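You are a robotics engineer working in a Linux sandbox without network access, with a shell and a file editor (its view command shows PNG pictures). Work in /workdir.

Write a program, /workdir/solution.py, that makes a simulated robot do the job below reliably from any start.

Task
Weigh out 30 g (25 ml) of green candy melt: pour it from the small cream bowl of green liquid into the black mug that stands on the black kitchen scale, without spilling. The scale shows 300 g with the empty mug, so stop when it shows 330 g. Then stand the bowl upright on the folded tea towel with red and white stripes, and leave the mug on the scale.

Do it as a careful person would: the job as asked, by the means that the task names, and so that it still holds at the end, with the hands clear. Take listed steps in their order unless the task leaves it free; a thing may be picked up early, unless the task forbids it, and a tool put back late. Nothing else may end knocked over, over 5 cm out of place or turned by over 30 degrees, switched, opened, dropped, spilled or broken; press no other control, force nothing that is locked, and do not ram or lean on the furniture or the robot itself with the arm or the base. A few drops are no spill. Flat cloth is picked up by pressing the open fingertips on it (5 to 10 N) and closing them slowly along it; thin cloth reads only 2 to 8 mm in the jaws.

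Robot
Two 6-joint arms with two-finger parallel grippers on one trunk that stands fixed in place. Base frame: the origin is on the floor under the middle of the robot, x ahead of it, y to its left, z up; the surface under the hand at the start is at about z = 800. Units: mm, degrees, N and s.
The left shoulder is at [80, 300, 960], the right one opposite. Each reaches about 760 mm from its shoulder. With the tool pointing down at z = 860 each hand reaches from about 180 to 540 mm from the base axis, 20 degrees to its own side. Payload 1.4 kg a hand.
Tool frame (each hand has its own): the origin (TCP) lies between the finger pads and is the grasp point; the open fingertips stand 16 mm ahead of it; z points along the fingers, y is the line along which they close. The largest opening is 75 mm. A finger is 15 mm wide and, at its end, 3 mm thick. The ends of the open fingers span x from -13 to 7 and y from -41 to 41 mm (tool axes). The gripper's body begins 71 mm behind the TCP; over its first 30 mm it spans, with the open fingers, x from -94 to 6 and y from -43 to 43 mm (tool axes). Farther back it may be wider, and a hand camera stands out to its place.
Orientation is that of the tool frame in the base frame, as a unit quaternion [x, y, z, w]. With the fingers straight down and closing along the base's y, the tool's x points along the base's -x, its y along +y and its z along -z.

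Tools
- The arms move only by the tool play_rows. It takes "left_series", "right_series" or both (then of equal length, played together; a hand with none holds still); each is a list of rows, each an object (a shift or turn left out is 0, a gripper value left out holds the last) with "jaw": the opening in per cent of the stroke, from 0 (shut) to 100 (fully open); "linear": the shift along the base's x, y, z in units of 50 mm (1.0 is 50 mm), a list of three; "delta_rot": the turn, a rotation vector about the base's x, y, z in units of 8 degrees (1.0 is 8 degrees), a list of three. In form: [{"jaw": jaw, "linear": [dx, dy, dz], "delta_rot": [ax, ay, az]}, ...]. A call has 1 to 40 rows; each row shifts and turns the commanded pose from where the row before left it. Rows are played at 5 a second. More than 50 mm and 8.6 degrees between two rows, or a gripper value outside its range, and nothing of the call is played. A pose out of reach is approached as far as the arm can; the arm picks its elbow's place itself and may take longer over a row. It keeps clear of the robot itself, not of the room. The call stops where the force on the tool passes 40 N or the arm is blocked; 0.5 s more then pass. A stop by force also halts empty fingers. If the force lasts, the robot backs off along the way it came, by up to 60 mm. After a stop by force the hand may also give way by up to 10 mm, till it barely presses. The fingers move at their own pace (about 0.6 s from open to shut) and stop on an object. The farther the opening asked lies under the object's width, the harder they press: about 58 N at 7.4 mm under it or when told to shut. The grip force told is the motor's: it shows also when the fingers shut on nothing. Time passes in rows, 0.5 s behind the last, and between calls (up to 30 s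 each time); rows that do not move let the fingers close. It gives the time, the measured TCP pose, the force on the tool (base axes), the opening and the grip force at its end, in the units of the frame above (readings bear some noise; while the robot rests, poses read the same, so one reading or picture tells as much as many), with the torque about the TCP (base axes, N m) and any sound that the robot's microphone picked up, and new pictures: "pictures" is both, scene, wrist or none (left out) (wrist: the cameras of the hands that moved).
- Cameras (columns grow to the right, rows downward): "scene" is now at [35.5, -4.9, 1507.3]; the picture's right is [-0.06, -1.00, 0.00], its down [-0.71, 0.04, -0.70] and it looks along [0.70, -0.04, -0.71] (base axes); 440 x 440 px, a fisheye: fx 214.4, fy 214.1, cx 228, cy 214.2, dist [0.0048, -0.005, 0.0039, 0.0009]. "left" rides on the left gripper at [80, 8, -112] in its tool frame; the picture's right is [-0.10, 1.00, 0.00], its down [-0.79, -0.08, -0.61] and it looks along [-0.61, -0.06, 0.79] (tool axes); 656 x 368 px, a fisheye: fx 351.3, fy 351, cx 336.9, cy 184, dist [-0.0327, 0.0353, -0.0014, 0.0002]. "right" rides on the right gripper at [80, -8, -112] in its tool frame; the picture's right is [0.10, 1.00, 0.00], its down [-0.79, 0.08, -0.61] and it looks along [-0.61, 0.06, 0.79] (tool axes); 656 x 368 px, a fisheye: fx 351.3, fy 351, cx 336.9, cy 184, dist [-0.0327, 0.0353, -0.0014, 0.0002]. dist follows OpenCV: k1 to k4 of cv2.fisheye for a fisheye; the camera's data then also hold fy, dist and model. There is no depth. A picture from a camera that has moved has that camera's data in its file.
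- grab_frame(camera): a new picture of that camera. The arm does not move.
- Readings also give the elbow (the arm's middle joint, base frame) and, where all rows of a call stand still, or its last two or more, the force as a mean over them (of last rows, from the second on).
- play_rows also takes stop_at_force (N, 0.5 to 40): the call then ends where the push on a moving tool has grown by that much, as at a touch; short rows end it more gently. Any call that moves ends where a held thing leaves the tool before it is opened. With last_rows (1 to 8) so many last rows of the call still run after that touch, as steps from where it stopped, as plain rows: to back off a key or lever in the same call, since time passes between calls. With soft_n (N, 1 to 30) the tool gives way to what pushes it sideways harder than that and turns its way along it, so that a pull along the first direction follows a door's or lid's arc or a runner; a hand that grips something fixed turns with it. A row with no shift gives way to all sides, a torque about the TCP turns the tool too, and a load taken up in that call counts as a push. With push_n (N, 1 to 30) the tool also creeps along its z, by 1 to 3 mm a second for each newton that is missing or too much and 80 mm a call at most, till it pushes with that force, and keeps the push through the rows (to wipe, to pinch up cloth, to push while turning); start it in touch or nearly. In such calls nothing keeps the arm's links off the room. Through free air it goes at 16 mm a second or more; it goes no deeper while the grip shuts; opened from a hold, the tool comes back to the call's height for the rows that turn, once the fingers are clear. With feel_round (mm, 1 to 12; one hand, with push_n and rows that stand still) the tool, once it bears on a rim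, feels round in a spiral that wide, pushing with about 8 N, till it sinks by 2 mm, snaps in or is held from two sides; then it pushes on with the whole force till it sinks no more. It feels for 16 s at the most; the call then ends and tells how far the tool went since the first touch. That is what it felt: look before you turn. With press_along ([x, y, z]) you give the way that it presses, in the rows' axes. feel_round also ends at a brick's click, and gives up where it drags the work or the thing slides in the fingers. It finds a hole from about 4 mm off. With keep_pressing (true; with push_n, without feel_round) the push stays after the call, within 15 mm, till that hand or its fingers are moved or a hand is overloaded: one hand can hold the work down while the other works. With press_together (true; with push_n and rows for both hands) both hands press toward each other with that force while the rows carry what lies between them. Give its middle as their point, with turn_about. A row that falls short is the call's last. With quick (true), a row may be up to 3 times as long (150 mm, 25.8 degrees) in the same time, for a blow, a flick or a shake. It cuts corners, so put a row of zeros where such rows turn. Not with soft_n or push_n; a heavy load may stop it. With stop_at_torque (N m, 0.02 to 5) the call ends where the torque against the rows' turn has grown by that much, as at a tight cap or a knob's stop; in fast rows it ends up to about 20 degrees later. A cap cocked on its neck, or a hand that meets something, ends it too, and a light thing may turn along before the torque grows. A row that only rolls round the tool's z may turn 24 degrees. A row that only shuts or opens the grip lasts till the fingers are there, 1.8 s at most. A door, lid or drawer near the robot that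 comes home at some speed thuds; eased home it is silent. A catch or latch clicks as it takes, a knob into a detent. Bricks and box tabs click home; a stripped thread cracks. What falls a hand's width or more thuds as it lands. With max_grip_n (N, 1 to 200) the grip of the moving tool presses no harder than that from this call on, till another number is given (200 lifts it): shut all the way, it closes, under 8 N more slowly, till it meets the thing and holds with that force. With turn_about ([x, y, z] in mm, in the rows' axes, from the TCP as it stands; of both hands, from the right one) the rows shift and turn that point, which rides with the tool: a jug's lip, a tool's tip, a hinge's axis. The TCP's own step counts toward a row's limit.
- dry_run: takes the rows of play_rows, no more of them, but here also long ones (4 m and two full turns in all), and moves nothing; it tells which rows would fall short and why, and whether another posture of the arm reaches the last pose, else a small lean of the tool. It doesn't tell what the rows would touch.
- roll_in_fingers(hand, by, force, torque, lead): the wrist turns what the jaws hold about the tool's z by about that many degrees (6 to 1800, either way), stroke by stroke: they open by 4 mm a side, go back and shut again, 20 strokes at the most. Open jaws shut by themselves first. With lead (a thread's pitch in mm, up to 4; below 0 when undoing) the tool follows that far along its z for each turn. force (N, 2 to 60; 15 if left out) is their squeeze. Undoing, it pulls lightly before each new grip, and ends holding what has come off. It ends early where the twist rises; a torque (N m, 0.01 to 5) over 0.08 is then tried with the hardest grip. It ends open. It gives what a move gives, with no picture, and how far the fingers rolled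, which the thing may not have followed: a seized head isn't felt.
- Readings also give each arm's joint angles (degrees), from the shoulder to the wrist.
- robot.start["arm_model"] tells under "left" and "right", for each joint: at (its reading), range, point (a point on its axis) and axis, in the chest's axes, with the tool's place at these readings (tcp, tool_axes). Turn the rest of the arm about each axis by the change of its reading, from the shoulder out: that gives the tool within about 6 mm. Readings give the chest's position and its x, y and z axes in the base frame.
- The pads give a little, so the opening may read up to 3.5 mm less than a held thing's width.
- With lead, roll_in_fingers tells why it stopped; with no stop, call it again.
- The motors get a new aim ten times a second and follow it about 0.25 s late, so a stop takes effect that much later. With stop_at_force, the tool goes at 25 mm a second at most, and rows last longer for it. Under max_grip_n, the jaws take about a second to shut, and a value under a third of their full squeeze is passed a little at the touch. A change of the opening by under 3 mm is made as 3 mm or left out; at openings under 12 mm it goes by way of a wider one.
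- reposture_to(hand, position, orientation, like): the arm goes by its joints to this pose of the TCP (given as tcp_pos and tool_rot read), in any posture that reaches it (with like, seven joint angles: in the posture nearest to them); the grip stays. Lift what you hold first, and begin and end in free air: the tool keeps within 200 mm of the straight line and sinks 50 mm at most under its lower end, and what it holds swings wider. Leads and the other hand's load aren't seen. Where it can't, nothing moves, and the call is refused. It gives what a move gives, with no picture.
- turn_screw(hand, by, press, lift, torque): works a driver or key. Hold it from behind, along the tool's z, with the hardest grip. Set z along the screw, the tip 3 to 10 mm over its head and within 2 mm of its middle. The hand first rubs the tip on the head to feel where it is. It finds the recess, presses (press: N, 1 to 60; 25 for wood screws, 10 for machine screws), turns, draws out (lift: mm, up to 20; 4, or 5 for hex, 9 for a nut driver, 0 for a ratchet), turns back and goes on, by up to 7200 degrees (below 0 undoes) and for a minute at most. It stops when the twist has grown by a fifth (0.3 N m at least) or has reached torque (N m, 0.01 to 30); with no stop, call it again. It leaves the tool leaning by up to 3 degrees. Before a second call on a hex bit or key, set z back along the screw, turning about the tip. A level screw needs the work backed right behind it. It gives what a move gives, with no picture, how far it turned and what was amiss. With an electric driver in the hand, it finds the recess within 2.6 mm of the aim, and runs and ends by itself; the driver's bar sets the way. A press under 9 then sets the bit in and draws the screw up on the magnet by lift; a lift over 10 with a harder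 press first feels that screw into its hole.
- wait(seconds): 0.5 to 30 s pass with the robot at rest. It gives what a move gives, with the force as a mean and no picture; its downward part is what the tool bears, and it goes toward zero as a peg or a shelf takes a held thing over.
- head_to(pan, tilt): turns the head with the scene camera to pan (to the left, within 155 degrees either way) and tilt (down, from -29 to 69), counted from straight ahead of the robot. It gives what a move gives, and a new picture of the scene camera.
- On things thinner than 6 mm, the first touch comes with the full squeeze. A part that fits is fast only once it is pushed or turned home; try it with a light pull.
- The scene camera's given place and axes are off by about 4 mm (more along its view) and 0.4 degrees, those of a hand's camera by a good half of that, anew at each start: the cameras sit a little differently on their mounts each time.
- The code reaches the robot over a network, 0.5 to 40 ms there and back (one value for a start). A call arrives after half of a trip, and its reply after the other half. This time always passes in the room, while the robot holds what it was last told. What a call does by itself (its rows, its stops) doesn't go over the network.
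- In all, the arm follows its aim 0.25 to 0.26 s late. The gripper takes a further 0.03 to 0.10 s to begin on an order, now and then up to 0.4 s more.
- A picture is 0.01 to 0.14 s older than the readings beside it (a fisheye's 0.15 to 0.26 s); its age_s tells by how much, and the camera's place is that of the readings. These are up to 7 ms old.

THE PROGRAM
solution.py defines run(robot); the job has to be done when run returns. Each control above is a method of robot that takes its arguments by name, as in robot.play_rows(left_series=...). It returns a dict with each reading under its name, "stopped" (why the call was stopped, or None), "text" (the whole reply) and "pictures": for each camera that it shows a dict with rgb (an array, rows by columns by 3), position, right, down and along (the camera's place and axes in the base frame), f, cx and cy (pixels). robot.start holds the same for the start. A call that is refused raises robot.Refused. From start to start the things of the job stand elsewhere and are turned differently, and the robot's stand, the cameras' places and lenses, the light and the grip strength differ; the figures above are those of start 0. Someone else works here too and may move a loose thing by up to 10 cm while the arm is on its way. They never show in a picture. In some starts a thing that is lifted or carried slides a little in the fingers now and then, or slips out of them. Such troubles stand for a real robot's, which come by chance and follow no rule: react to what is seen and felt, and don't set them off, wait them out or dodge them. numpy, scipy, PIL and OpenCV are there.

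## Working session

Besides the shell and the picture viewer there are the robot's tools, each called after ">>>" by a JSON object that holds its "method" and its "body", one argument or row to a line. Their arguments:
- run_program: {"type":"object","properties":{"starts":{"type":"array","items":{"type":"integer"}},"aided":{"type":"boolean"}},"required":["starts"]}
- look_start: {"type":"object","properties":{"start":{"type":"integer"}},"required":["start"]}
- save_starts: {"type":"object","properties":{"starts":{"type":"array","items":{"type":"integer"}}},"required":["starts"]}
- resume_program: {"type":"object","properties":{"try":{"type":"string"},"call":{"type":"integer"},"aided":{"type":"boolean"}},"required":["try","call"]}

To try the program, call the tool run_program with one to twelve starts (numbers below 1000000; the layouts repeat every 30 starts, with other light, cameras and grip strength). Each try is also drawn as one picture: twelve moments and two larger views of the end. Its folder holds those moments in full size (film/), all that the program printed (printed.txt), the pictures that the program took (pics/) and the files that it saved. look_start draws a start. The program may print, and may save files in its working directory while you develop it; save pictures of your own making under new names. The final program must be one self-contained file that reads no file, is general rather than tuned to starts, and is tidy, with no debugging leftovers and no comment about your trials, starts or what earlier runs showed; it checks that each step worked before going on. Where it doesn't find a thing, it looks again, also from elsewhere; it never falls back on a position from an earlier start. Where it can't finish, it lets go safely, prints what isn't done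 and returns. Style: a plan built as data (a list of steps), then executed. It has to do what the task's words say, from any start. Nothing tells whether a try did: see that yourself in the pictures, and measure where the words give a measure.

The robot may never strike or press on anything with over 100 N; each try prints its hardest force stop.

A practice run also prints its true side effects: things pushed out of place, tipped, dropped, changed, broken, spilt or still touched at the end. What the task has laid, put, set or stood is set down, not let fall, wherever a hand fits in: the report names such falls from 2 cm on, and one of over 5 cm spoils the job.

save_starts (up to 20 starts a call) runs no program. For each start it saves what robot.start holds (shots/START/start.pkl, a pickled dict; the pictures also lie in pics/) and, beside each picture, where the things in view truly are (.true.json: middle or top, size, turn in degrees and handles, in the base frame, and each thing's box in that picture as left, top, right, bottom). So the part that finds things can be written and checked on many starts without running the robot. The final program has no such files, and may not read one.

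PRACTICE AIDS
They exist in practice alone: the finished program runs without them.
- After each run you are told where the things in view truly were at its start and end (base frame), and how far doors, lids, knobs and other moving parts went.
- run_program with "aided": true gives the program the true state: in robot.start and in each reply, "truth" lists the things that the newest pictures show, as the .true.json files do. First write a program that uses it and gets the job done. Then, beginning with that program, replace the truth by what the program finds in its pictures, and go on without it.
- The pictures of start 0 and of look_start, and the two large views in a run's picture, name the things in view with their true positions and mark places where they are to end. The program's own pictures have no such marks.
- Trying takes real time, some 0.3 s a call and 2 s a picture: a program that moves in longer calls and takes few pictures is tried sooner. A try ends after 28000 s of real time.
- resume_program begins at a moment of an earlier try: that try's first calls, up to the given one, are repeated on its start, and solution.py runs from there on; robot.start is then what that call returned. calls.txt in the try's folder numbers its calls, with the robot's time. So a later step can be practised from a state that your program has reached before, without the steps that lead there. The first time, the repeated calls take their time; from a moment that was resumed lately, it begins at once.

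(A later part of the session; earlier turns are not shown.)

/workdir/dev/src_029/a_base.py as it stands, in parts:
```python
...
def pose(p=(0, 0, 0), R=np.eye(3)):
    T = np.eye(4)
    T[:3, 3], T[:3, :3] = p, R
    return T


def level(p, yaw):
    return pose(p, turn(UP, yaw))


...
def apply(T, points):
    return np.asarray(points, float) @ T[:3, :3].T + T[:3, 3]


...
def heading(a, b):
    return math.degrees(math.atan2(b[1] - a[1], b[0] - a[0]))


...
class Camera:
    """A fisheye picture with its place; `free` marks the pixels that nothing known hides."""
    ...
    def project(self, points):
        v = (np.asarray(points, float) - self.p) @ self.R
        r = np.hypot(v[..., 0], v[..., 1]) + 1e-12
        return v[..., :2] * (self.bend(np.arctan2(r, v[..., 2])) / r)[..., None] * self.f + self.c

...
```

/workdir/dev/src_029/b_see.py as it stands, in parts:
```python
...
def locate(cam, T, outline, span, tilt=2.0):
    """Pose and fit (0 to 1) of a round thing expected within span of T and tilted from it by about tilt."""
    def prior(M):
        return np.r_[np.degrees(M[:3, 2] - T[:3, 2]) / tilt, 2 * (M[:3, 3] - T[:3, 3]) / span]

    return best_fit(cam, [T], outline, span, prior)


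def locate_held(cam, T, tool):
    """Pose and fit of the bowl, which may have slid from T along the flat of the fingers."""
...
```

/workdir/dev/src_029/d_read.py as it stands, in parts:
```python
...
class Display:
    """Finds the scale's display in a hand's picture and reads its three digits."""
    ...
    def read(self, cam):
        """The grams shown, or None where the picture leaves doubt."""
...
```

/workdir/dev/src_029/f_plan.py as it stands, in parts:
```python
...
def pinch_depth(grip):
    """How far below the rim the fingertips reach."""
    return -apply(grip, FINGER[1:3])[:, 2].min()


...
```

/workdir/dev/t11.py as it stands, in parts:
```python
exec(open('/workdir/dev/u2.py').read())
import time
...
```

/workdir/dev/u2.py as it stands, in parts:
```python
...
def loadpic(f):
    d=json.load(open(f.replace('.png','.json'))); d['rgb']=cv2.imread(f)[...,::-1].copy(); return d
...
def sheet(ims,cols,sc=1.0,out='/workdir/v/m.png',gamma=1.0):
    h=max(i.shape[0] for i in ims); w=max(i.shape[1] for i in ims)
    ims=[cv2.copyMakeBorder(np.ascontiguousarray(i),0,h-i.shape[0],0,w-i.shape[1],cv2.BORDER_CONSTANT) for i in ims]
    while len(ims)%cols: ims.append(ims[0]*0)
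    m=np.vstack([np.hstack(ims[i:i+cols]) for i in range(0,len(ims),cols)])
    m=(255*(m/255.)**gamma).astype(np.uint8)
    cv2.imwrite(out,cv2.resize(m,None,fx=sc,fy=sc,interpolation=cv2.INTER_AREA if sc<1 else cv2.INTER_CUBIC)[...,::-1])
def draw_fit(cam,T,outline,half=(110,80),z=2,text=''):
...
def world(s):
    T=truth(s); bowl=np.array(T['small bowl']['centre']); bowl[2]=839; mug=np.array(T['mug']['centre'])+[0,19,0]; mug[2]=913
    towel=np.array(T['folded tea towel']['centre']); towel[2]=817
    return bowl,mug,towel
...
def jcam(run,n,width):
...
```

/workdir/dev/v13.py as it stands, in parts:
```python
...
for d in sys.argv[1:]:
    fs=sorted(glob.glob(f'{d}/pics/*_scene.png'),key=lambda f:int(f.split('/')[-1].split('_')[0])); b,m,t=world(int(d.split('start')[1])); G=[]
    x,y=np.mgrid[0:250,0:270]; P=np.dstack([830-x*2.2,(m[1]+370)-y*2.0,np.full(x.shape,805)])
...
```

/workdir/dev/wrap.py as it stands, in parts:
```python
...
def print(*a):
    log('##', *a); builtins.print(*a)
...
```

>>> {"method": "run_program", "body": {
  "starts": [2010,2013,2014,2015,2017,2022,2023,2030,2035,2038]
}}

```text
start 2010: the program ran to its end; ended at 212 s after 204 calls; force stops 0; side effects: none; picture: runs/029_start2010/film.png
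truly, at the start (base frame, mm): small bowl middle [723.0, 9.0, 820.0], turned -175.0 degrees; mug middle [403.0, -168.0, 865.0], turned -90.0 degrees; folded tea towel middle [365.0, 89.0, 808.0], turned -110.0 degrees; right eye of the bomb middle [424.0, 393.0, 866.0], turned -136.0 degrees; left eye of the bomb middle [422.0, 411.0, 866.0], turned -99.0 degrees; chocolate bomb with eyes middle [426.0, 403.0, 833.0], turned -110.0 degrees; paper case of the bomb with eyes middle [425.0, 400.0, 814.0], turned -90.0 degrees; food brush middle [315.0, 400.0, 803.0], turned -90.0 degrees; kitchen scale tare button middle [299.0, -205.0, 819.0], slid to -0.0 (shut 0.0, open 2.0); kitchen scale middle [385.0, -150.0, 809.0], turned -90.0 degrees; round piping nozzle middle [522.0, -394.0, 814.0], turned -4.0 degrees; round-tip piping bag middle [519.0, -488.0, 820.0]; grass piping nozzle middle [601.0, -394.0, 814.0], turned -177.0 degrees; skeleton hand ornament middle [648.0, 218.0, 821.0], turned -90.0 degrees; grass-tip piping bag middle [602.0, -488.0, 821.0]; short flameless candle middle [698.0, -188.0, 875.0], turned -50.0 degrees
truly, at the end (base frame, mm): small bowl middle [370.0, 89.0, 836.0], turned 160.0 degrees; mug middle [403.0, -168.0, 865.0], turned -90.0 degrees; folded tea towel middle [365.0, 89.0, 808.0], turned -110.0 degrees; food brush middle [315.0, 400.0, 803.0], turned -90.0 degrees; chocolate bomb with eyes middle [426.0, 403.0, 833.0], turned -110.0 degrees; paper case of the bomb with eyes middle [425.0, 400.0, 814.0], turned -90.0 degrees; kitchen scale tare button middle [299.0, -205.0, 819.0], slid to -0.0 (shut 0.0, open 2.0); round piping nozzle middle [522.0, -394.0, 814.0], turned -4.0 degrees; round-tip piping bag middle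 [519.0, -488.0, 820.0]; kitchen scale middle [385.0, -150.0, 809.0], turned -90.0 degrees; grass piping nozzle middle [601.0, -394.0, 814.0], turned -177.0 degrees; grass-tip piping bag middle [602.0, -488.0, 821.0]; candle remote middle [580.0, 570.0, 807.0], turned -90.0 degrees; skeleton hand ornament middle [648.0, 218.0, 821.0], turned -90.0 degrees
truly, parts that move: kitchen scale tare button slides from 0 (shut) to 2 (open) mm: -0 at the start, -0 to -0 on the way, -0 at the end; remote off button slides from 0 (shut) to 2 (open) mm: -0 at the start, -0 to -0 on the way, -0 at the end
Done: the scale shows 331 g and the bowl stands on the towel.

start 2013: the program ran to its end; ended at 237 s after 217 calls; force stops 0; side effects: none; picture: runs/029_start2013/film.png
truly, at the start (base frame, mm): small bowl middle [691.0, -7.0, 820.0], turned 65.0 degrees; mug middle [403.0, -218.0, 865.0], turned -90.0 degrees; folded tea towel middle [360.0, 101.0, 808.0], turned 162.0 degrees; right eye of the bomb middle [424.0, 343.0, 866.0], turned -136.0 degrees; chocolate bomb with eyes middle [426.0, 353.0, 833.0], turned -110.0 degrees; kitchen scale tare button middle [299.0, -255.0, 819.0], slid to -0.0 (shut 0.0, open 2.0); paper case of the bomb with eyes middle [425.0, 350.0, 814.0], turned -90.0 degrees; food brush middle [315.0, 350.0, 803.0], turned -90.0 degrees; kitchen scale middle [385.0, -200.0, 809.0], turned -90.0 degrees; remote off button middle [566.0, 520.0, 815.0], slid to -0.0 (shut 0.0, open 2.0); skeleton hand ornament middle [648.0, 168.0, 821.0], turned -90.0 degrees; candle remote middle [580.0, 520.0, 807.0], turned -90.0 degrees; remote on button middle [601.0, 520.0, 815.0], slid to -0.0 (shut 0.0, open 2.0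); round-tip piping bag middle [519.0, -538.0, 820.0]; grass piping nozzle middle [601.0, -444.0, 814.0], turned -177.0 degrees; grass-tip piping bag middle [602.0, -538.0, 821.0]
truly, at the end (base frame, mm): small bowl middle [354.0, 103.0, 836.0], turned 84.0 degrees; mug middle [403.0, -218.0, 865.0], turned -90.0 degrees; folded tea towel middle [360.0, 101.0, 808.0], turned 162.0 degrees; food brush middle [315.0, 350.0, 803.0], turned -90.0 degrees; chocolate bomb with eyes middle [426.0, 353.0, 833.0], turned -110.0 degrees; paper case of the bomb with eyes middle [425.0, 350.0, 814.0], turned -90.0 degrees; kitchen scale tare button middle [299.0, -255.0, 819.0], slid to -0.0 (shut 0.0, open 2.0); kitchen scale middle [385.0, -200.0, 809.0], turned -90.0 degrees; round piping nozzle middle [522.0, -444.0, 814.0], turned -4.0 degrees; round-tip piping bag middle [519.0, -538.0, 820.0]; grass piping nozzle middle [601.0, -444.0, 814.0], turned -177.0 degrees; candle remote middle [580.0, 520.0, 807.0], turned -90.0 degrees; grass-tip piping bag middle [602.0, -538.0, 821.0]; soiled paper case middle [660.0, 575.0, 814.0], turned -50.0 degrees; short flameless candle middle [698.0, -238.0, 875.0], turned -50.0 degrees
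truly, parts that move: kitchen scale tare button slides from 0 (shut) to 2 (open) mm: -0 at the start, -0 to -0 on the way, -0 at the end; remote off button slides from 0 (shut) to 2 (open) mm: -0 at the start, -0 to -0 on the way, -0 at the end; remote on button slides from 0 (shut) to 2 (open) mm: -0 at the start, -0 to -0 on the way, -0 at the end
Done: the scale shows 330 g and the bowl stands on the towel.

start 2014: the program ran to its end; ended at 277 s after 251 calls; force stops 0; side effects: none; picture: runs/029_start2014/film.png
truly, at the start (base frame, mm): small bowl middle [762.0, 140.0, 820.0], turned -115.0 degrees; mug middle [453.0, -68.0, 865.0], turned -90.0 degrees; folded tea towel middle [380.0, 205.0, 808.0], turned 24.0 degrees; round piping nozzle middle [572.0, -294.0, 814.0], turned -4.0 degrees; round-tip piping bag middle [569.0, -388.0, 820.0]; right eye of the bomb middle [474.0, 493.0, 866.0], turned -136.0 degrees; food brush middle [365.0, 500.0, 803.0], turned -90.0 degrees; kitchen scale tare button middle [349.0, -105.0, 819.0], slid to -0.0 (shut 0.0, open 2.0); chocolate bomb with eyes middle [476.0, 503.0, 833.0], turned -110.0 degrees; left eye of the bomb middle [472.0, 511.0, 866.0], turned -99.0 degrees; paper case of the bomb with eyes middle [475.0, 500.0, 814.0], turned -90.0 degrees; kitchen scale middle [435.0, -50.0, 809.0], turned -90.0 degrees; grass piping nozzle middle [651.0, -294.0, 814.0], turned -177.0 degrees; grass-tip piping bag middle [652.0, -388.0, 821.0]; skeleton hand ornament middle [698.0, 318.0, 821.0], turned -90.0 degrees; eye dish middle [755.0, -310.0, 807.0], turned -90.0 degrees
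truly, at the end (base frame, mm): small bowl middle [370.0, 201.0, 836.0], turned -155.0 degrees; mug middle [453.0, -68.0, 865.0], turned -90.0 degrees; folded tea towel middle [380.0, 205.0, 808.0], turned 24.0 degrees; food brush middle [365.0, 500.0, 803.0], turned -90.0 degrees; chocolate bomb with eyes middle [476.0, 503.0, 833.0], turned -110.0 degrees; paper case of the bomb with eyes middle [475.0, 500.0, 814.0], turned -90.0 degrees; round-tip piping bag middle [569.0, -388.0, 820.0]; round piping nozzle middle [572.0, -294.0, 814.0], turned -4.0 degrees; kitchen scale tare button middle [349.0, -105.0, 819.0], slid to -0.0 (shut 0.0, open 2.0); grass-tip piping bag middle [652.0, -388.0, 821.0]; grass piping nozzle middle [651.0, -294.0, 814.0], turned -177.0 degrees; kitchen scale middle [435.0, -50.0, 809.0], turned -90.0 degrees; teaspoon middle [630.0, -570.0, 807.0], turned 0.0 degrees; skeleton hand ornament middle [698.0, 318.0, 821.0], turned -90.0 degrees
truly, parts that move: kitchen scale tare button slides from 0 (shut) to 2 (open) mm: -0 at the start, -0 to -0 on the way, -0 at the end
Could not pick up the bowl: the left arm was stopped: stopped in row 11 (left hand): the held thing left the tool; the commanded pose is now the measured one.
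Done: the scale shows 330 g and the bowl stands on the towel.

start 2015: the program ran to its end; ended at 218 s after 207 calls; force stops 0; side effects: none; picture: runs/029_start2015/film.png
truly, at the start (base frame, mm): small bowl middle [646.0, -113.0, 820.0], turned -124.0 degrees; mug middle [453.0, -218.0, 865.0], turned -90.0 degrees; folded tea towel middle [380.0, 43.0, 808.0], turned -104.0 degrees; right eye of the bomb middle [474.0, 343.0, 866.0], turned -136.0 degrees; kitchen scale tare button middle [349.0, -255.0, 819.0], slid to -0.0 (shut 0.0, open 2.0); food brush middle [365.0, 350.0, 803.0], turned -90.0 degrees; chocolate bomb with eyes middle [476.0, 353.0, 833.0], turned -110.0 degrees; paper case of the bomb with eyes middle [475.0, 350.0, 814.0], turned -90.0 degrees; kitchen scale middle [435.0, -200.0, 809.0], turned -90.0 degrees; round piping nozzle middle [572.0, -444.0, 814.0], turned -4.0 degrees; round-tip piping bag middle [569.0, -538.0, 820.0]; grass piping nozzle middle [651.0, -444.0, 814.0], turned -177.0 degrees; remote off button middle [616.0, 520.0, 815.0], slid to -0.0 (shut 0.0, open 2.0); candle remote middle [630.0, 520.0, 807.0], turned -90.0 degrees; skeleton hand ornament middle [698.0, 168.0, 821.0], turned -90.0 degrees; remote on button middle [651.0, 520.0, 815.0], slid to -0.0 (shut 0.0, open 2.0)
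truly, at the end (base frame, mm): small bowl middle [386.0, 41.0, 836.0], turned -71.0 degrees; mug middle [453.0, -218.0, 865.0], turned -90.0 degrees; folded tea towel middle [380.0, 43.0, 808.0], turned -104.0 degrees; food brush middle [365.0, 350.0, 803.0], turned -90.0 degrees; kitchen scale tare button middle [349.0, -255.0, 819.0], slid to -0.0 (shut 0.0, open 2.0); chocolate bomb with eyes middle [476.0, 353.0, 833.0], turned -110.0 degrees; paper case of the bomb with eyes middle [475.0, 350.0, 814.0], turned -90.0 degrees; kitchen scale middle [435.0, -200.0, 809.0], turned -90.0 degrees; round piping nozzle middle [572.0, -444.0, 814.0], turned -4.0 degrees; round-tip piping bag middle [569.0, -538.0, 820.0]; grass piping nozzle middle [651.0, -444.0, 814.0], turned -177.0 degrees; candle remote middle [630.0, 520.0, 807.0], turned -90.0 degrees; grass-tip piping bag middle [652.0, -538.0, 821.0]; sponge middle [595.0, 670.0, 816.0]
truly, parts that move: kitchen scale tare button slides from 0 (shut) to 2 (open) mm: -0 at the start, -0 to -0 on the way, -0 at the end; remote off button slides from 0 (shut) to 2 (open) mm: -0 at the start, -0 to -0 on the way, -0 at the end; remote on button slides from 0 (shut) to 2 (open) mm: -0 at the start, -0 to -0 on the way, -0 at the end
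Done: the scale shows 329 g and the bowl stands on the towel.

start 2017: the program ran to its end; ended at 218 s after 193 calls; force stops 0; side effects: none; picture: runs/029_start2017/film.png
truly, at the start (base frame, mm): small bowl middle [765.0, 131.0, 820.0], turned -80.0 degrees; mug middle [453.0, -68.0, 865.0], turned -90.0 degrees; folded tea towel middle [429.0, 288.0, 808.0], turned 16.0 degrees; round piping nozzle middle [572.0, -294.0, 814.0], turned -4.0 degrees; round-tip piping bag middle [569.0, -388.0, 820.0]; right eye of the bomb middle [474.0, 493.0, 866.0], turned -136.0 degrees; food brush middle [365.0, 500.0, 803.0], turned -90.0 degrees; kitchen scale tare button middle [349.0, -105.0, 819.0], slid to -0.0 (shut 0.0, open 2.0); chocolate bomb with eyes middle [476.0, 503.0, 833.0], turned -110.0 degrees; left eye of the bomb middle [472.0, 511.0, 866.0], turned -99.0 degrees; paper case of the bomb with eyes middle [475.0, 500.0, 814.0], turned -90.0 degrees; kitchen scale middle [435.0, -50.0, 809.0], turned -90.0 degrees; grass piping nozzle middle [651.0, -294.0, 814.0], turned -177.0 degrees; grass-tip piping bag middle [652.0, -388.0, 821.0]; skeleton hand ornament middle [698.0, 318.0, 821.0], turned -90.0 degrees; eye dish middle [755.0, -310.0, 807.0], turned -90.0 degrees
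truly, at the end (base frame, mm): small bowl middle [424.0, 283.0, 836.0], turned -111.0 degrees; mug middle [453.0, -68.0, 865.0], turned -90.0 degrees; folded tea towel middle [429.0, 288.0, 808.0], turned 16.0 degrees; food brush middle [365.0, 500.0, 803.0], turned -90.0 degrees; chocolate bomb with eyes middle [476.0, 503.0, 833.0], turned -110.0 degrees; paper case of the bomb with eyes middle [475.0, 500.0, 814.0], turned -90.0 degrees; round-tip piping bag middle [569.0, -388.0, 820.0]; round piping nozzle middle [572.0, -294.0, 814.0], turned -4.0 degrees; kitchen scale tare button middle [349.0, -105.0, 819.0], slid to -0.0 (shut 0.0, open 2.0); grass-tip piping bag middle [652.0, -388.0, 821.0]; grass piping nozzle middle [651.0, -294.0, 814.0], turned -177.0 degrees; kitchen scale middle [435.0, -50.0, 809.0], turned -90.0 degrees; teaspoon middle [630.0, -570.0, 807.0], turned 0.0 degrees; skeleton hand ornament middle [698.0, 318.0, 821.0], turned -90.0 degrees
truly, parts that move: kitchen scale tare button slides from 0 (shut) to 2 (open) mm: -0 at the start, -0 to -0 on the way, -0 at the end
Done: the scale shows 330 g and the bowl stands on the towel.

start 2022: the program ran to its end; ended at 226 s after 208 calls; force stops 0; side effects: none; picture: runs/029_start2022/film.png
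truly, at the start (base frame, mm): small bowl middle [755.0, 48.0, 820.0], turned 176.0 degrees; mug middle [453.0, -118.0, 865.0], turned -90.0 degrees; folded tea towel middle [393.0, 124.0, 808.0], turned 14.0 degrees; right eye of the bomb middle [474.0, 443.0, 866.0], turned -136.0 degrees; kitchen scale tare button middle [349.0, -155.0, 819.0], slid to -0.0 (shut 0.0, open 2.0); food brush middle [365.0, 450.0, 803.0], turned -90.0 degrees; left eye of the bomb middle [472.0, 461.0, 866.0], turned -99.0 degrees; chocolate bomb with eyes middle [476.0, 453.0, 833.0], turned -110.0 degrees; paper case of the bomb with eyes middle [475.0, 450.0, 814.0], turned -90.0 degrees; round piping nozzle middle [572.0, -344.0, 814.0], turned -4.0 degrees; kitchen scale middle [435.0, -100.0, 809.0], turned -90.0 degrees; round-tip piping bag middle [569.0, -438.0, 820.0]; grass piping nozzle middle [651.0, -344.0, 814.0], turned -177.0 degrees; grass-tip piping bag middle [652.0, -438.0, 821.0]; skeleton hand ornament middle [698.0, 268.0, 821.0], turned -90.0 degrees; eye dish middle [755.0, -360.0, 807.0], turned -90.0 degrees
truly, at the end (base frame, mm): small bowl middle [387.0, 125.0, 836.0], turned 127.0 degrees; mug middle [453.0, -118.0, 865.0], turned -90.0 degrees; folded tea towel middle [393.0, 124.0, 808.0], turned 15.0 degrees; food brush middle [365.0, 450.0, 803.0], turned -90.0 degrees; chocolate bomb with eyes middle [476.0, 453.0, 833.0], turned -110.0 degrees; paper case of the bomb with eyes middle [475.0, 450.0, 814.0], turned -90.0 degrees; kitchen scale tare button middle [349.0, -155.0, 819.0], slid to -0.0 (shut 0.0, open 2.0); round-tip piping bag middle [569.0, -438.0, 820.0]; round piping nozzle middle [572.0, -344.0, 814.0], turned -4.0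 degrees; kitchen scale middle [435.0, -100.0, 809.0], turned -90.0 degrees; grass-tip piping bag middle [652.0, -438.0, 821.0]; grass piping nozzle middle [651.0, -344.0, 814.0], turned -177.0 degrees; candle remote middle [630.0, 620.0, 807.0], turned -90.0 degrees
truly, parts that move: kitchen scale tare button slides from 0 (shut) to 2 (open) mm: -0 at the start, -0 to -0 on the way, -0 at the end; remote off button slides from 0 (shut) to 2 (open) mm: -0 at the start, -0 to -0 on the way, -0 at the end
Done: the scale shows 330 g and the bowl stands on the towel.

start 2023: the program ran to its end; ended at 262 s after 267 calls; force stops 0; side effects: none; picture: runs/029_start2023/film.png
truly, at the start (base frame, mm): small bowl middle [691.0, 8.0, 820.0], turned 11.0 degrees; mug middle [503.0, -118.0, 865.0], turned -90.0 degrees; folded tea towel middle [435.0, 210.0, 808.0], turned -20.0 degrees; kitchen scale tare button middle [399.0, -155.0, 819.0], slid to -0.0 (shut 0.0, open 2.0); food brush middle [415.0, 450.0, 803.0], turned -90.0 degrees; chocolate bomb with eyes middle [526.0, 453.0, 833.0], turned -110.0 degrees; paper case of the bomb with eyes middle [525.0, 450.0, 814.0], turned -90.0 degrees; kitchen scale middle [485.0, -100.0, 809.0], turned -90.0 degrees; round-tip piping bag middle [619.0, -438.0, 820.0]; right table drawer middle [571.0, -220.0, 683.0], slid to 0.0 (shut 0.0, open 360.0); grass piping nozzle middle [701.0, -344.0, 814.0], turned -177.0 degrees; grass-tip piping bag middle [702.0, -438.0, 821.0]; skeleton hand ornament middle [748.0, 268.0, 821.0], turned -90.0 degrees; eye dish middle [805.0, -360.0, 807.0], turned -90.0 degrees; remote off button middle [666.0, 620.0, 815.0], slid to -0.0 (shut 0.0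, open 2.0); short flameless candle middle [798.0, -138.0, 875.0], turned -50.0 degrees
truly, at the end (base frame, mm): small bowl middle [431.0, 207.0, 836.0], turned 13.0 degrees; mug middle [503.0, -118.0, 865.0], turned -90.0 degrees; folded tea towel middle [435.0, 210.0, 808.0], turned -20.0 degrees; chocolate bomb with eyes middle [526.0, 453.0, 833.0], turned -110.0 degrees; paper case of the bomb with eyes middle [525.0, 450.0, 814.0], turned -90.0 degrees; kitchen scale tare button middle [399.0, -155.0, 819.0], slid to -0.0 (shut 0.0, open 2.0); round-tip piping bag middle [619.0, -438.0, 820.0]; round piping nozzle middle [622.0, -344.0, 814.0], turned -4.0 degrees; kitchen scale middle [485.0, -100.0, 809.0], turned -90.0 degrees; grass-tip piping bag middle [702.0, -438.0, 821.0]; grass piping nozzle middle [701.0, -344.0, 814.0], turned -177.0 degrees
truly, parts that move: kitchen scale tare button slides from 0 (shut) to 2 (open) mm: -0 at the start, -0 to -0 on the way, -0 at the end; right table drawer slides from 0 (shut) to 360 (open) mm: 0 at the start, 0 to 0 on the way, 0 at the end; remote off button slides from 0 (shut) to 2 (open) mm: -0 at the start, -0 to -0 on the way, -0 at the end
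Done: the scale shows 331 g and the bowl stands on the towel.

start 2030: the program ran to its end; ended at 228 s after 204 calls; force stops 0; side effects: none; picture: runs/029_start2030/film.png
truly, at the start (base frame, mm): small bowl middle [741.0, -69.0, 820.0], turned -89.0 degrees; mug middle [503.0, -168.0, 865.0], turned -90.0 degrees; folded tea towel middle [466.0, 80.0, 808.0], turned -45.0 degrees; kitchen scale tare button middle [399.0, -205.0, 819.0], slid to -0.0 (shut 0.0, open 2.0); food brush middle [415.0, 400.0, 803.0], turned -90.0 degrees; paper case of the bomb with eyes middle [525.0, 400.0, 814.0], turned -90.0 degrees; kitchen scale middle [485.0, -150.0, 809.0], turned -90.0 degrees; round-tip piping bag middle [619.0, -488.0, 820.0]; grass piping nozzle middle [701.0, -394.0, 814.0], turned -177.0 degrees; grass-tip piping bag middle [702.0, -488.0, 821.0]; skeleton hand ornament middle [748.0, 218.0, 821.0], turned -90.0 degrees; remote off button middle [666.0, 570.0, 815.0], slid to -0.0 (shut 0.0, open 2.0); candle remote middle [680.0, 570.0, 807.0], turned -90.0 degrees; remote on button middle [701.0, 570.0, 815.0], slid to -0.0 (shut 0.0, open 2.0); short flameless candle middle [798.0, -188.0, 875.0], turned -50.0 degrees; eye dish middle [805.0, -410.0, 807.0], turned -90.0 degrees
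truly, at the end (base frame, mm): small bowl middle [457.0, 93.0, 836.0], turned -33.0 degrees; mug middle [503.0, -168.0, 865.0], turned -90.0 degrees; folded tea towel middle [466.0, 80.0, 808.0], turned -45.0 degrees; food brush middle [415.0, 400.0, 803.0], turned -90.0 degrees; chocolate bomb with eyes middle [526.0, 403.0, 833.0], turned -110.0 degrees; kitchen scale tare button middle [399.0, -205.0, 819.0], slid to -0.0 (shut 0.0, open 2.0); paper case of the bomb with eyes middle [525.0, 400.0, 814.0], turned -90.0 degrees; kitchen scale middle [485.0, -150.0, 809.0], turned -90.0 degrees; round piping nozzle middle [622.0, -394.0, 814.0], turned -4.0 degrees; round-tip piping bag middle [619.0, -488.0, 820.0]; right table drawer middle [571.0, -270.0, 683.0], slid to 0.0 (shut 0.0, open 360.0); grass piping nozzle middle [701.0, -394.0, 814.0], turned -177.0 degrees; grass-tip piping bag middle [702.0, -488.0, 821.0]
truly, parts that move: kitchen scale tare button slides from 0 (shut) to 2 (open) mm: -0 at the start, -0 to -0 on the way, -0 at the end; remote off button slides from 0 (shut) to 2 (open) mm: -0 at the start, -0 to -0 on the way, -0 at the end; remote on button slides from 0 (shut) to 2 (open) mm: -0 at the start, -0 to -0 on the way, -0 at the end; right table drawer slides from 0 (shut) to 360 (open) mm: 0 at the start, 0 to 0 on the way, 0 at the end
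Done: the scale shows 330 g and the bowl stands on the towel.

start 2035: the program ran to its end; ended at 252 s after 224 calls; force stops 0; side effects: none; picture: runs/029_start2035/film.png
truly, at the start (base frame, mm): small bowl middle [710.0, -46.0, 820.0], turned 19.0 degrees; mug middle [403.0, -218.0, 865.0], turned -90.0 degrees; folded tea towel middle [318.0, 82.0, 808.0], turned -148.0 degrees; right eye of the bomb middle [424.0, 343.0, 866.0], turned -136.0 degrees; left eye of the bomb middle [422.0, 361.0, 866.0], turned -99.0 degrees; chocolate bomb with eyes middle [426.0, 353.0, 833.0], turned -110.0 degrees; kitchen scale tare button middle [299.0, -255.0, 819.0], slid to -0.0 (shut 0.0, open 2.0); paper case of the bomb with eyes middle [425.0, 350.0, 814.0], turned -90.0 degrees; food brush middle [315.0, 350.0, 803.0], turned -90.0 degrees; kitchen scale middle [385.0, -200.0, 809.0], turned -90.0 degrees; remote off button middle [566.0, 520.0, 815.0], slid to -0.0 (shut 0.0, open 2.0); skeleton hand ornament middle [648.0, 168.0, 821.0], turned -90.0 degrees; candle remote middle [580.0, 520.0, 807.0], turned -90.0 degrees; remote on button middle [601.0, 520.0, 815.0], slid to -0.0 (shut 0.0, open 2.0); round-tip piping bag middle [519.0, -538.0, 820.0]; grass piping nozzle middle [601.0, -444.0, 814.0], turned -177.0 degrees
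truly, at the end (base frame, mm): small bowl middle [315.0, 87.0, 836.0], turned 71.0 degrees; mug middle [403.0, -218.0, 865.0], turned -90.0 degrees; folded tea towel middle [318.0, 82.0, 808.0], turned -148.0 degrees; food brush middle [315.0, 350.0, 803.0], turned -90.0 degrees; chocolate bomb with eyes middle [426.0, 353.0, 833.0], turned -110.0 degrees; paper case of the bomb with eyes middle [425.0, 350.0, 814.0], turned -90.0 degrees; kitchen scale tare button middle [299.0, -255.0, 819.0], slid to -0.0 (shut 0.0, open 2.0); kitchen scale middle [385.0, -200.0, 809.0], turned -90.0 degrees; round piping nozzle middle [522.0, -444.0, 814.0], turned -4.0 degrees; round-tip piping bag middle [519.0, -538.0, 820.0]; grass piping nozzle middle [601.0, -444.0, 814.0], turned -177.0 degrees; candle remote middle [580.0, 520.0, 807.0], turned -90.0 degrees; grass-tip piping bag middle [602.0, -538.0, 821.0]; soiled paper case middle [660.0, 575.0, 814.0], turned -50.0 degrees; short flameless candle middle [698.0, -238.0, 875.0], turned -50.0 degrees; skeleton hand ornament middle [648.0, 168.0, 821.0], turned -90.0 degrees
truly, parts that move: kitchen scale tare button slides from 0 (shut) to 2 (open) mm: -0 at the start, -0 to -0 on the way, -0 at the end; remote off button slides from 0 (shut) to 2 (open) mm: -0 at the start, -0 to -0 on the way, -0 at the end; remote on button slides from 0 (shut) to 2 (open) mm: -0 at the start, -0 to -0 on the way, -0 at the end
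Done: the scale shows 330 g and the bowl stands on the towel.

start 2038: the program ran to its end; ended at 436 s after 403 calls; force stops 0; side effects: none; picture: runs/029_start2038/film.png
truly, at the start (base frame, mm): small bowl middle [709.0, -42.0, 820.0], turned -45.0 degrees; mug middle [453.0, -268.0, 865.0], turned -90.0 degrees; folded tea towel middle [425.0, 85.0, 808.0], turned 18.0 degrees; kitchen scale tare button middle [349.0, -305.0, 819.0], slid to -0.0 (shut 0.0, open 2.0); left eye of the bomb middle [472.0, 311.0, 866.0], turned -99.0 degrees; right eye of the bomb middle [474.0, 293.0, 866.0], turned -136.0 degrees; food brush middle [365.0, 300.0, 803.0], turned -90.0 degrees; chocolate bomb with eyes middle [476.0, 303.0, 833.0], turned -110.0 degrees; paper case of the bomb with eyes middle [475.0, 300.0, 814.0], turned -90.0 degrees; kitchen scale middle [435.0, -250.0, 809.0], turned -90.0 degrees; remote off button middle [616.0, 470.0, 815.0], slid to -0.0 (shut 0.0, open 2.0); candle remote middle [630.0, 470.0, 807.0], turned -90.0 degrees; skeleton hand ornament middle [698.0, 118.0, 821.0], turned -90.0 degrees; sponge middle [595.0, 620.0, 816.0]; soiled paper case middle [710.0, 525.0, 814.0], turned -50.0 degrees; round-tip piping bag middle [569.0, -588.0, 820.0]
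truly, at the end (base frame, mm): small bowl middle [417.0, 96.0, 836.0], turned -20.0 degrees; mug middle [453.0, -268.0, 865.0], turned -90.0 degrees; folded tea towel middle [425.0, 85.0, 808.0], turned 18.0 degrees; kitchen scale tare button middle [349.0, -305.0, 819.0], slid to -0.0 (shut 0.0, open 2.0); food brush middle [365.0, 300.0, 803.0], turned -90.0 degrees; chocolate bomb with eyes middle [476.0, 303.0, 833.0], turned -110.0 degrees; paper case of the bomb with eyes middle [475.0, 300.0, 814.0], turned -90.0 degrees; kitchen scale middle [435.0, -250.0, 809.0], turned -90.0 degrees; round piping nozzle middle [572.0, -494.0, 814.0], turned -4.0 degrees; round-tip piping bag middle [569.0, -588.0, 820.0]; candle remote middle [630.0, 470.0, 807.0], turned -90.0 degrees; sponge middle [595.0, 620.0, 816.0]; grass piping nozzle middle [651.0, -494.0, 814.0], turned -177.0 degrees; grass-tip piping bag middle [652.0, -588.0, 821.0]
truly, parts that move: kitchen scale tare button slides from 0 (shut) to 2 (open) mm: -0 at the start, -0 to -0 on the way, -0 at the end; remote off button slides from 0 (shut) to 2 (open) mm: -0 at the start, -0 to -0 on the way, -0 at the end; remote on button slides from 0 (shut) to 2 (open) mm: -0 at the start, -0 to -0 on the way, -0 at the end
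Could not pour until the scale shows 330 g: the scale shows only 327 g.
Done: the scale shows 330 g and the bowl stands on the towel.
```

```bash
cd /workdir; cat > dev/v14.py <<'EOF'
exec(open('/workdir/dev/u2.py').read())
ims=[]
key=lambda f:int(f.split('/')[-1].split('_')[0])
for d in sys.argv[1:]:
    f=sorted(glob.glob(f'{d}/pics/*_scene.png'),key=key)[-1]; cam=Camera(loadpic(f))
    b,m,t=world(int(d.split('start')[1])); x,y=np.mgrid[0:230,0:440]; mid=(m+t)/2
    P=np.dstack([mid[0]+115-x,mid[1]+255-y*1.15,np.full(x.shape,808)])
    im=cv2.remap(cam.rgb,*np.moveaxis(cam.project(P).astype(np.float32),-1,0),cv2.INTER_CUBIC)
    cv2.putText(im,d[5:],(3,14),0,0.5,(255,255,255),1)
    W=sorted(glob.glob(f'{d}/pics/*_left.png')+glob.glob(f'{d}/pics/*_right.png'),key=key)
    hands=[w.split('_')[-1] for w in W]; w=[w for w,h in zip(W,hands) if h!=hands[-1]][-1]; c=Camera(loadpic(w))
    x,y=np.mgrid[0:230,0:160]; P=np.dstack([m[0]-104+85-x*0.75,m[1]+60-y*0.75,np.full(x.shape,818)])
    ims.append(np.hstack([im,cv2.remap(c.rgb,*np.moveaxis(c.project(P).astype(np.float32),-1,0),cv2.INTER_CUBIC)]))
sheet(ims,3,1,gamma=0.8)
EOF
python3 dev/v14.py runs/029*
```

```text
(no output)
```

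View /workdir/v/m.png

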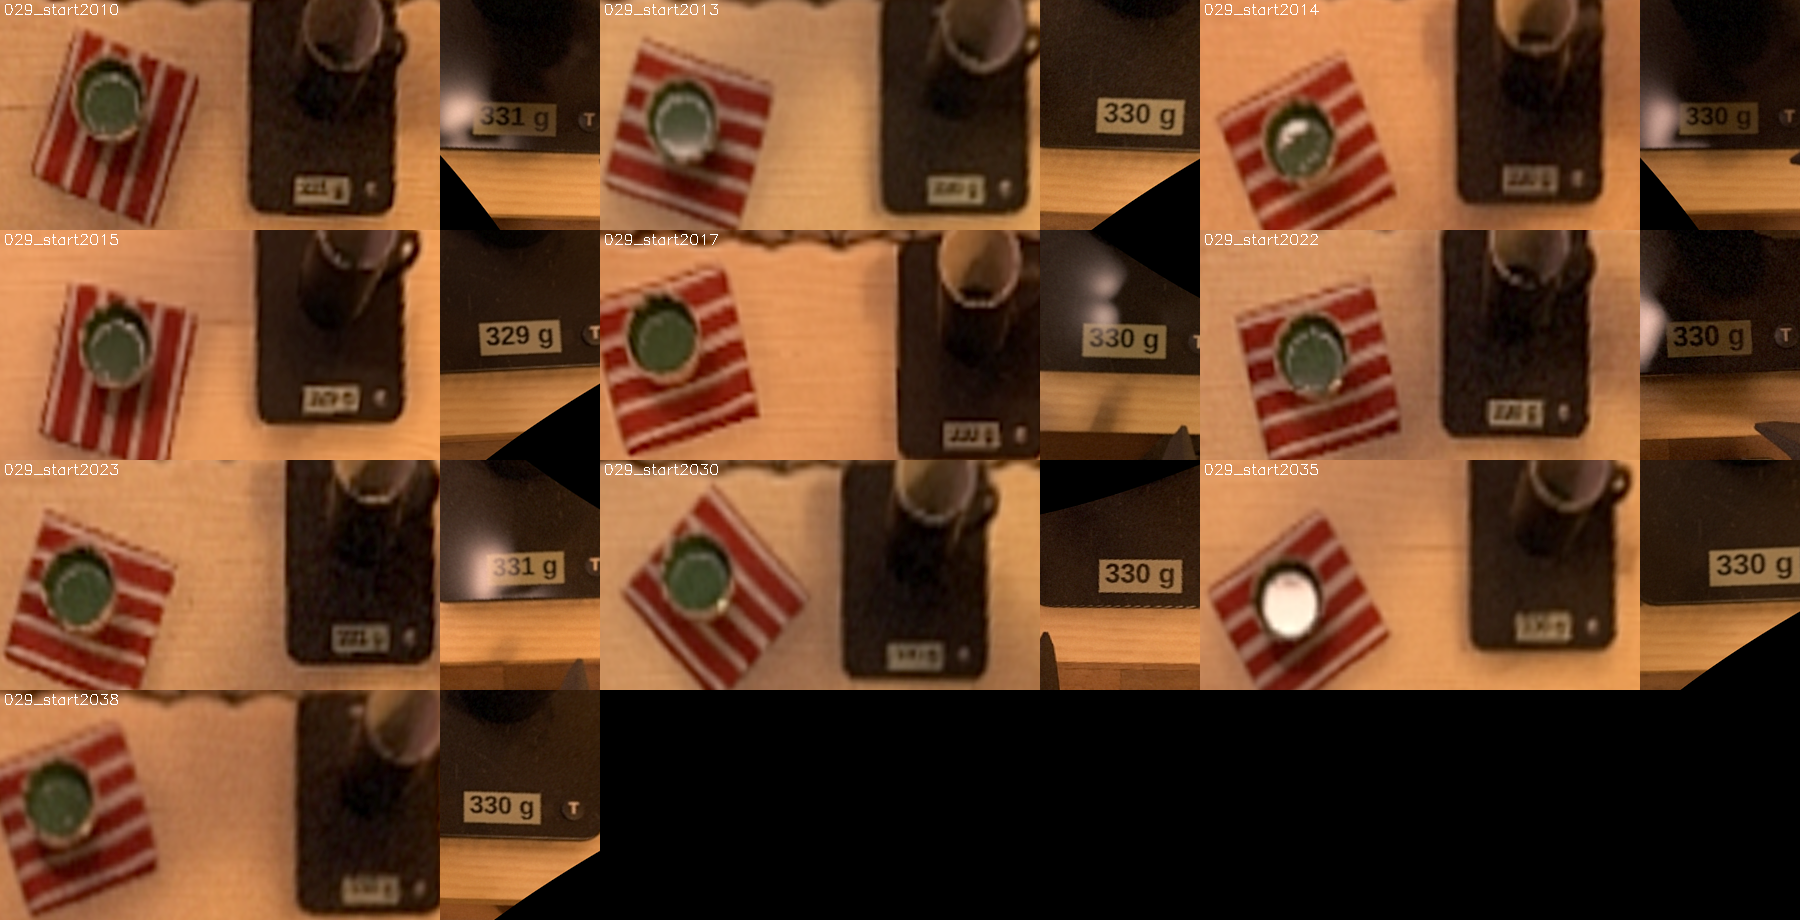

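```bash
cd /workdir; sed -n 18,50p runs/029_start2014/calls.txt | tr '\n' ';'; ls runs/029_start2014/pics | grep png | head -24 | tr '\n' ' '; python3 - <<'EOF'
exec(open('/workdir/dev/u2.py').read())
key=lambda f:int(f.split('/')[-1].split('_')[0])
W=[f for f in sorted(glob.glob('/workdir/runs/029_start2014/pics/*.png'),key=key) if 0<key(f)<48]
ims=[]
for f in W:
    im=cv2.imread(f)[...,::-1].copy()
    if 'scene' in f: im=cv2.resize(im[20:204,60:388],(656,368))
    cv2.putText(im,f.split('/')[-1],(3,20),0,0.7,(255,255,255),2); ims.append(im)
sheet(ims,4,0.68,gamma=0.8)
EOF
```

```text
18 34.2 s grab_frame;19 35.4 s play_rows;20 36.4 s wait;21 36.5 s grab_frame;22 38.3 s play_rows;23 39.3 s wait;24 39.3 s grab_frame;25 41.1 s play_rows;26 42.2 s wait;27 42.2 s grab_frame;28 43.7 s play_rows;29 44.7 s wait;30 44.7 s grab_frame;31 47.2 s play_rows;32 48.2 s wait;33 48.2 s grab_frame;34 51.7 s play_rows;35 53.9 s play_rows;36 56.6 s play_rows;37 62.7 s play_rows;38 64.4 s play_rows;39 65.5 s head_to;40 72.6 s play_rows;41 74.5 s play_rows;42 75.5 s wait;43 75.6 s grab_frame;44 80.2 s play_rows;45 81.2 s wait;46 81.2 s grab_frame;47 84.0 s play_rows;48 85.0 s wait;49 85.0 s grab_frame;50 86.5 s play_rows;000_left.png 000_right.png 000_scene.png 007_scene.png 012_left.png 016_left.png 019_left.png 023_left.png 026_left.png 030_left.png 033_left.png 037_left.png 040_left.png 048_scene.png 053_left.png 057_left.png 060_left.png 064_left.png 067_left.png 071_left.png 074_left.png 078_left.png 082_left.png 088_left.png 
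```

View /workdir/v/m.png

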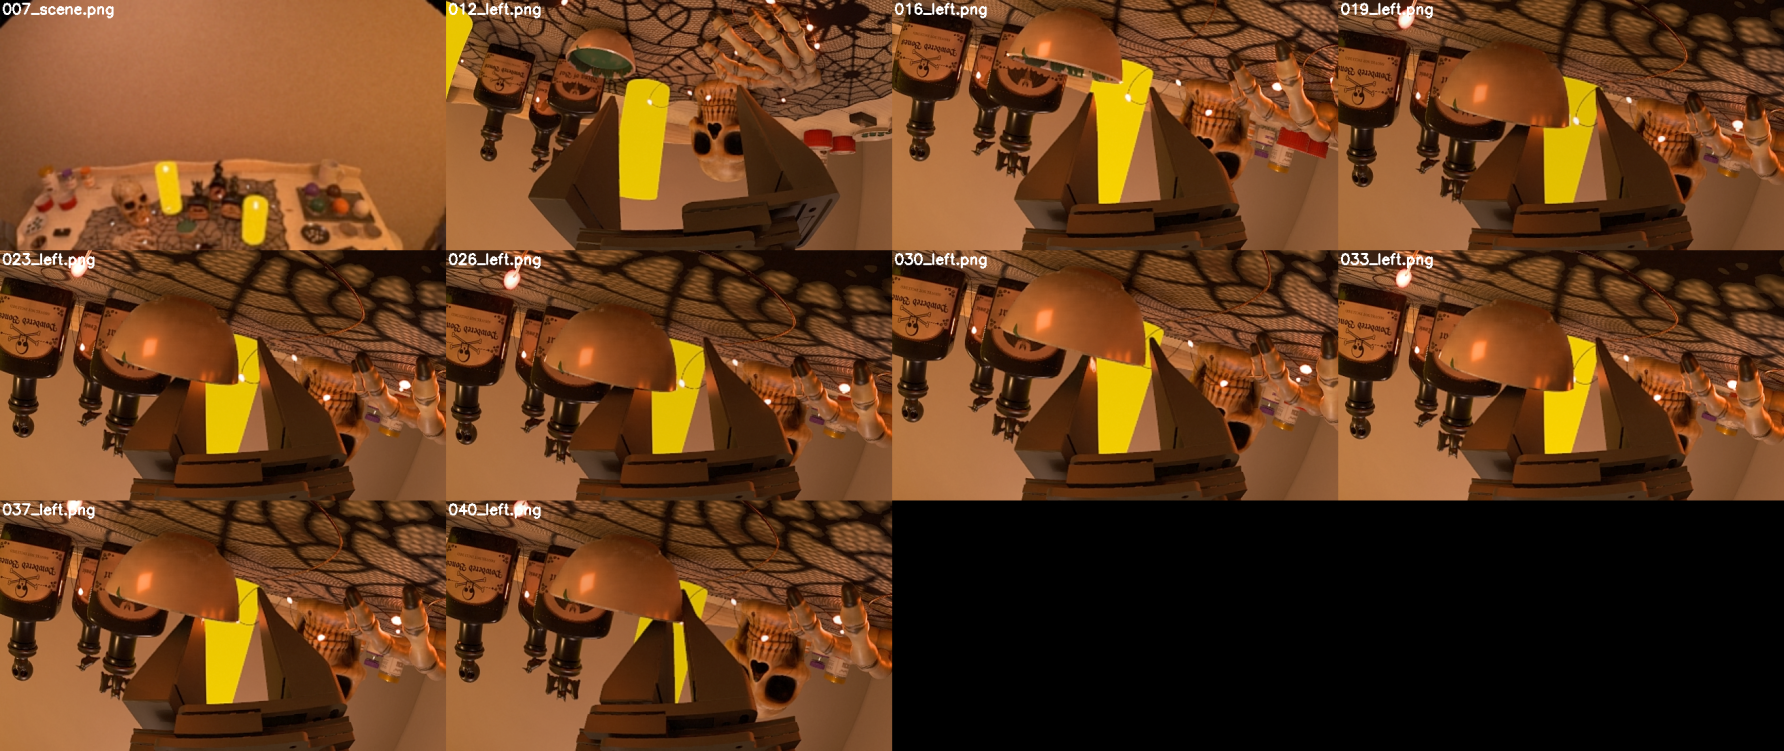

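```bash
cd /workdir; cat runs/029_start2014/pics/040_left.json | head -c 700; echo; python3 - <<'EOF'
exec(open('/workdir/dev/u2.py').read())
run='029_start2014'; ims=[]
T=level([762,140,839],0)
cam,P=jcam(run,12,75); T,s=locate(cam,level([762,140,839],heading([80,300],[762,140])+30),bowl_outline,45); yaw=heading(np.zeros(2),T[:2,0]); print(T[:3,3],s)
for n,w in [(16,33.7),(19,33.7),(23,33.7),(26,33.7),(30,33.7),(33,33.7),(37,33.7),(40,5)]:
    cam,P=jcam(run,n,w)
    if n<40: T,s=locate(cam,level(T[:3,3],yaw),bowl_outline,20 if n==16 else 12)
    else: T,s=locate_held(cam,T,P)
    B=np.linalg.inv(T)@P
    print(n,'tcp',P[:3,3],'bowl',T[:3,3],'fit %.2f depth %.1f lean %.0f'%(s,pinch_depth(B),np.degrees(np.arctan2(-B[2,0],-B[2,2]))),'tip',apply(B,[0,0,14]))
    ims.append(draw_fit(cam,T,bowl_outline,half=(130,90),text=str(n)))
a=cv2.imread(f'/workdir/runs/{run}/pics/007_scene.png')[...,::-1]; b=cv2.imread(f'/workdir/runs/{run}/pics/048_scene.png')[...,::-1]
ims=ims[2:]+[cv2.resize(x[150:222,140:244],(520,360),interpolation=cv2.INTER_CUBIC) for x in (a,b)]
sheet(ims,4,0.85,gamma=0.8)
EOF
```

```text
{"position": [613.2, 144.1, 826.5], "right": [-0.2511, 0.9353, -0.2493], "down": [-0.1058, 0.2296, 0.9675], "along": [0.9621, 0.2693, 0.0413], "f": 351.3, "cx": 336.9, "cy": 184.0, "fy": 351.0, "dist": [-0.0327, 0.0353, -0.0014, 0.0002], "model": "fisheye", "age_s": 0.245}
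[759.1 142.1 831. ] 0.6429746404162874
16 tcp [732.4 178.2 848.7] bowl [766.5 140.3 830.3] fit 0.78 depth -4.7 lean 57 tip [-10.9  44.   10.1]
19 tcp [751.5 175.3 822.5] bowl [769.2 140.  830.4] fit 0.84 depth 20.6 lean 59 tip [  5.8  36.9 -15.1]
23 tcp [755.5 173.5 820.4] bowl [771.8 142.9 830.6] fit 0.82 depth 23.2 lean 58 tip [  6.   31.6 -17.7]
26 tcp [757.6 177.  816.3] bowl [773.3 142.8 832.5] fit 0.79 depth 28.7 lean 55 tip [  7.1  35.4 -23.4]
30 tcp [761. 176. 833.] bowl [763.1 146.4 831.1] fit 0.84 depth 10.0 lean 59 tip [18.5 26.5 -4.5]
33 tcp [749.9 180.  817.9] bowl [762.2 147.5 831.8] fit 0.77 depth 26.7 lean 58 tip [ 10.3  32.3 -21.2]
37 tcp [748.6 180.2 827.8] bowl [762.3 147.5 831.5] fit 0.87 depth 16.3 lean 58 tip [  8.5  33.  -10.9]
40 tcp [745.8 181.2 826.8] bowl [758.9 147.7 831.9] fit 0.72 depth 17.3 lean 56 tip [  6.9  34.4 -11.9]
```

View /workdir/v/m.png

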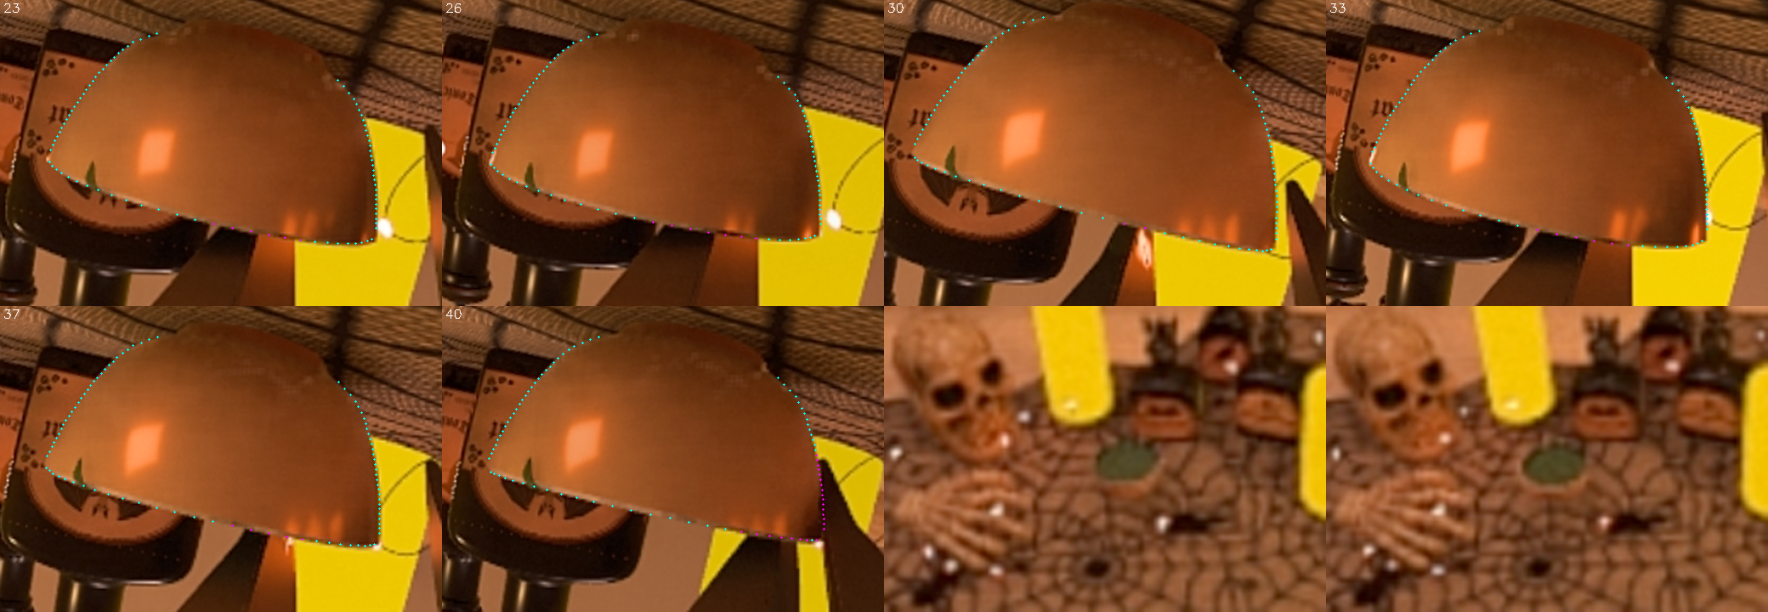

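```bash
cd /workdir; cat > dev/t56.py <<'EOF'
exec(open('/workdir/dev/u2.py').read())
run=sys.argv[1]; key=lambda f:int(f.split('/')[-1].split('_')[0])
b,m,t=world(int(run.split('start')[1]))
W=[f for f in sorted(glob.glob(f'/workdir/runs/{run}/pics/*.png'),key=key) if key(f)>0]
holder=[f for f in W if 'scene' not in f][0].split('_')[-1][:-4]
calls=[l.split() for l in open(f'/workdir/runs/{run}/calls.txt')]; pc=[c for c in calls if c[3] in('grab_frame','head_to')]
print(len(W),len(pc),holder)
D=Display(pose(m+[-104,-1,-95])); s=''
for f,c in zip(W,pc):
    prev=calls[int(c[0])-2][3]
    if 'scene' in f: s+=' [scene %s]'%c[1]
    elif holder in f: s+=' <H%d t%s>'%(key(f),c[1])
    else:
        g=D.read(Camera(loadpic(f))); s+=' %s%s'%(g,'w' if prev=='wait' else '')
print(s)
EOF
python3 dev/t56.py 029_start2038
```

```text
157 157 right
 [scene 10.7] <H11 t21.7> <H15 t26.9> <H18 t30.9> <H22 t33.7> <H25 t36.6> <H29 t40.2> <H32 t43.9> <H36 t48.6> <H40 t55.1> <H46 t68.0> 300w 300w 300 300 300 300 300 300 300 300 300 300 300 302 304 306 308 309 311 312 314 315 315 316 317 317 319 320 321 322 323 323 324 324 325 326 326 326 327 327 327 328 324w 324w 324w 324w 324w 324w 324w 324w 324w 324w 324w 324w 324w 324w 324w 324w 324w 324w <H216 t217.5> 324 324 324 324 324 324 324 324 324w 324w 324 324 324 324 324 324 324 324 324 324 324 324 324 324 324 324 324 329 330 326w 326w 328 326 326 326 327 327w 327w <H307 t279.9> 327w 327w [scene 301.3] <H320 t303.0> <H325 t310.8> 327w 327w 327 327 327 327 327 327 327 327 327 327 327 328 332 328w 328w 328 328 328 328 328 328 328 332 329w 329w 329 329 329 329 329 333 330w 330w 330w 330w [scene 396.9] <H419 t398.0> [scene 408.9] [scene 436.5]
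```

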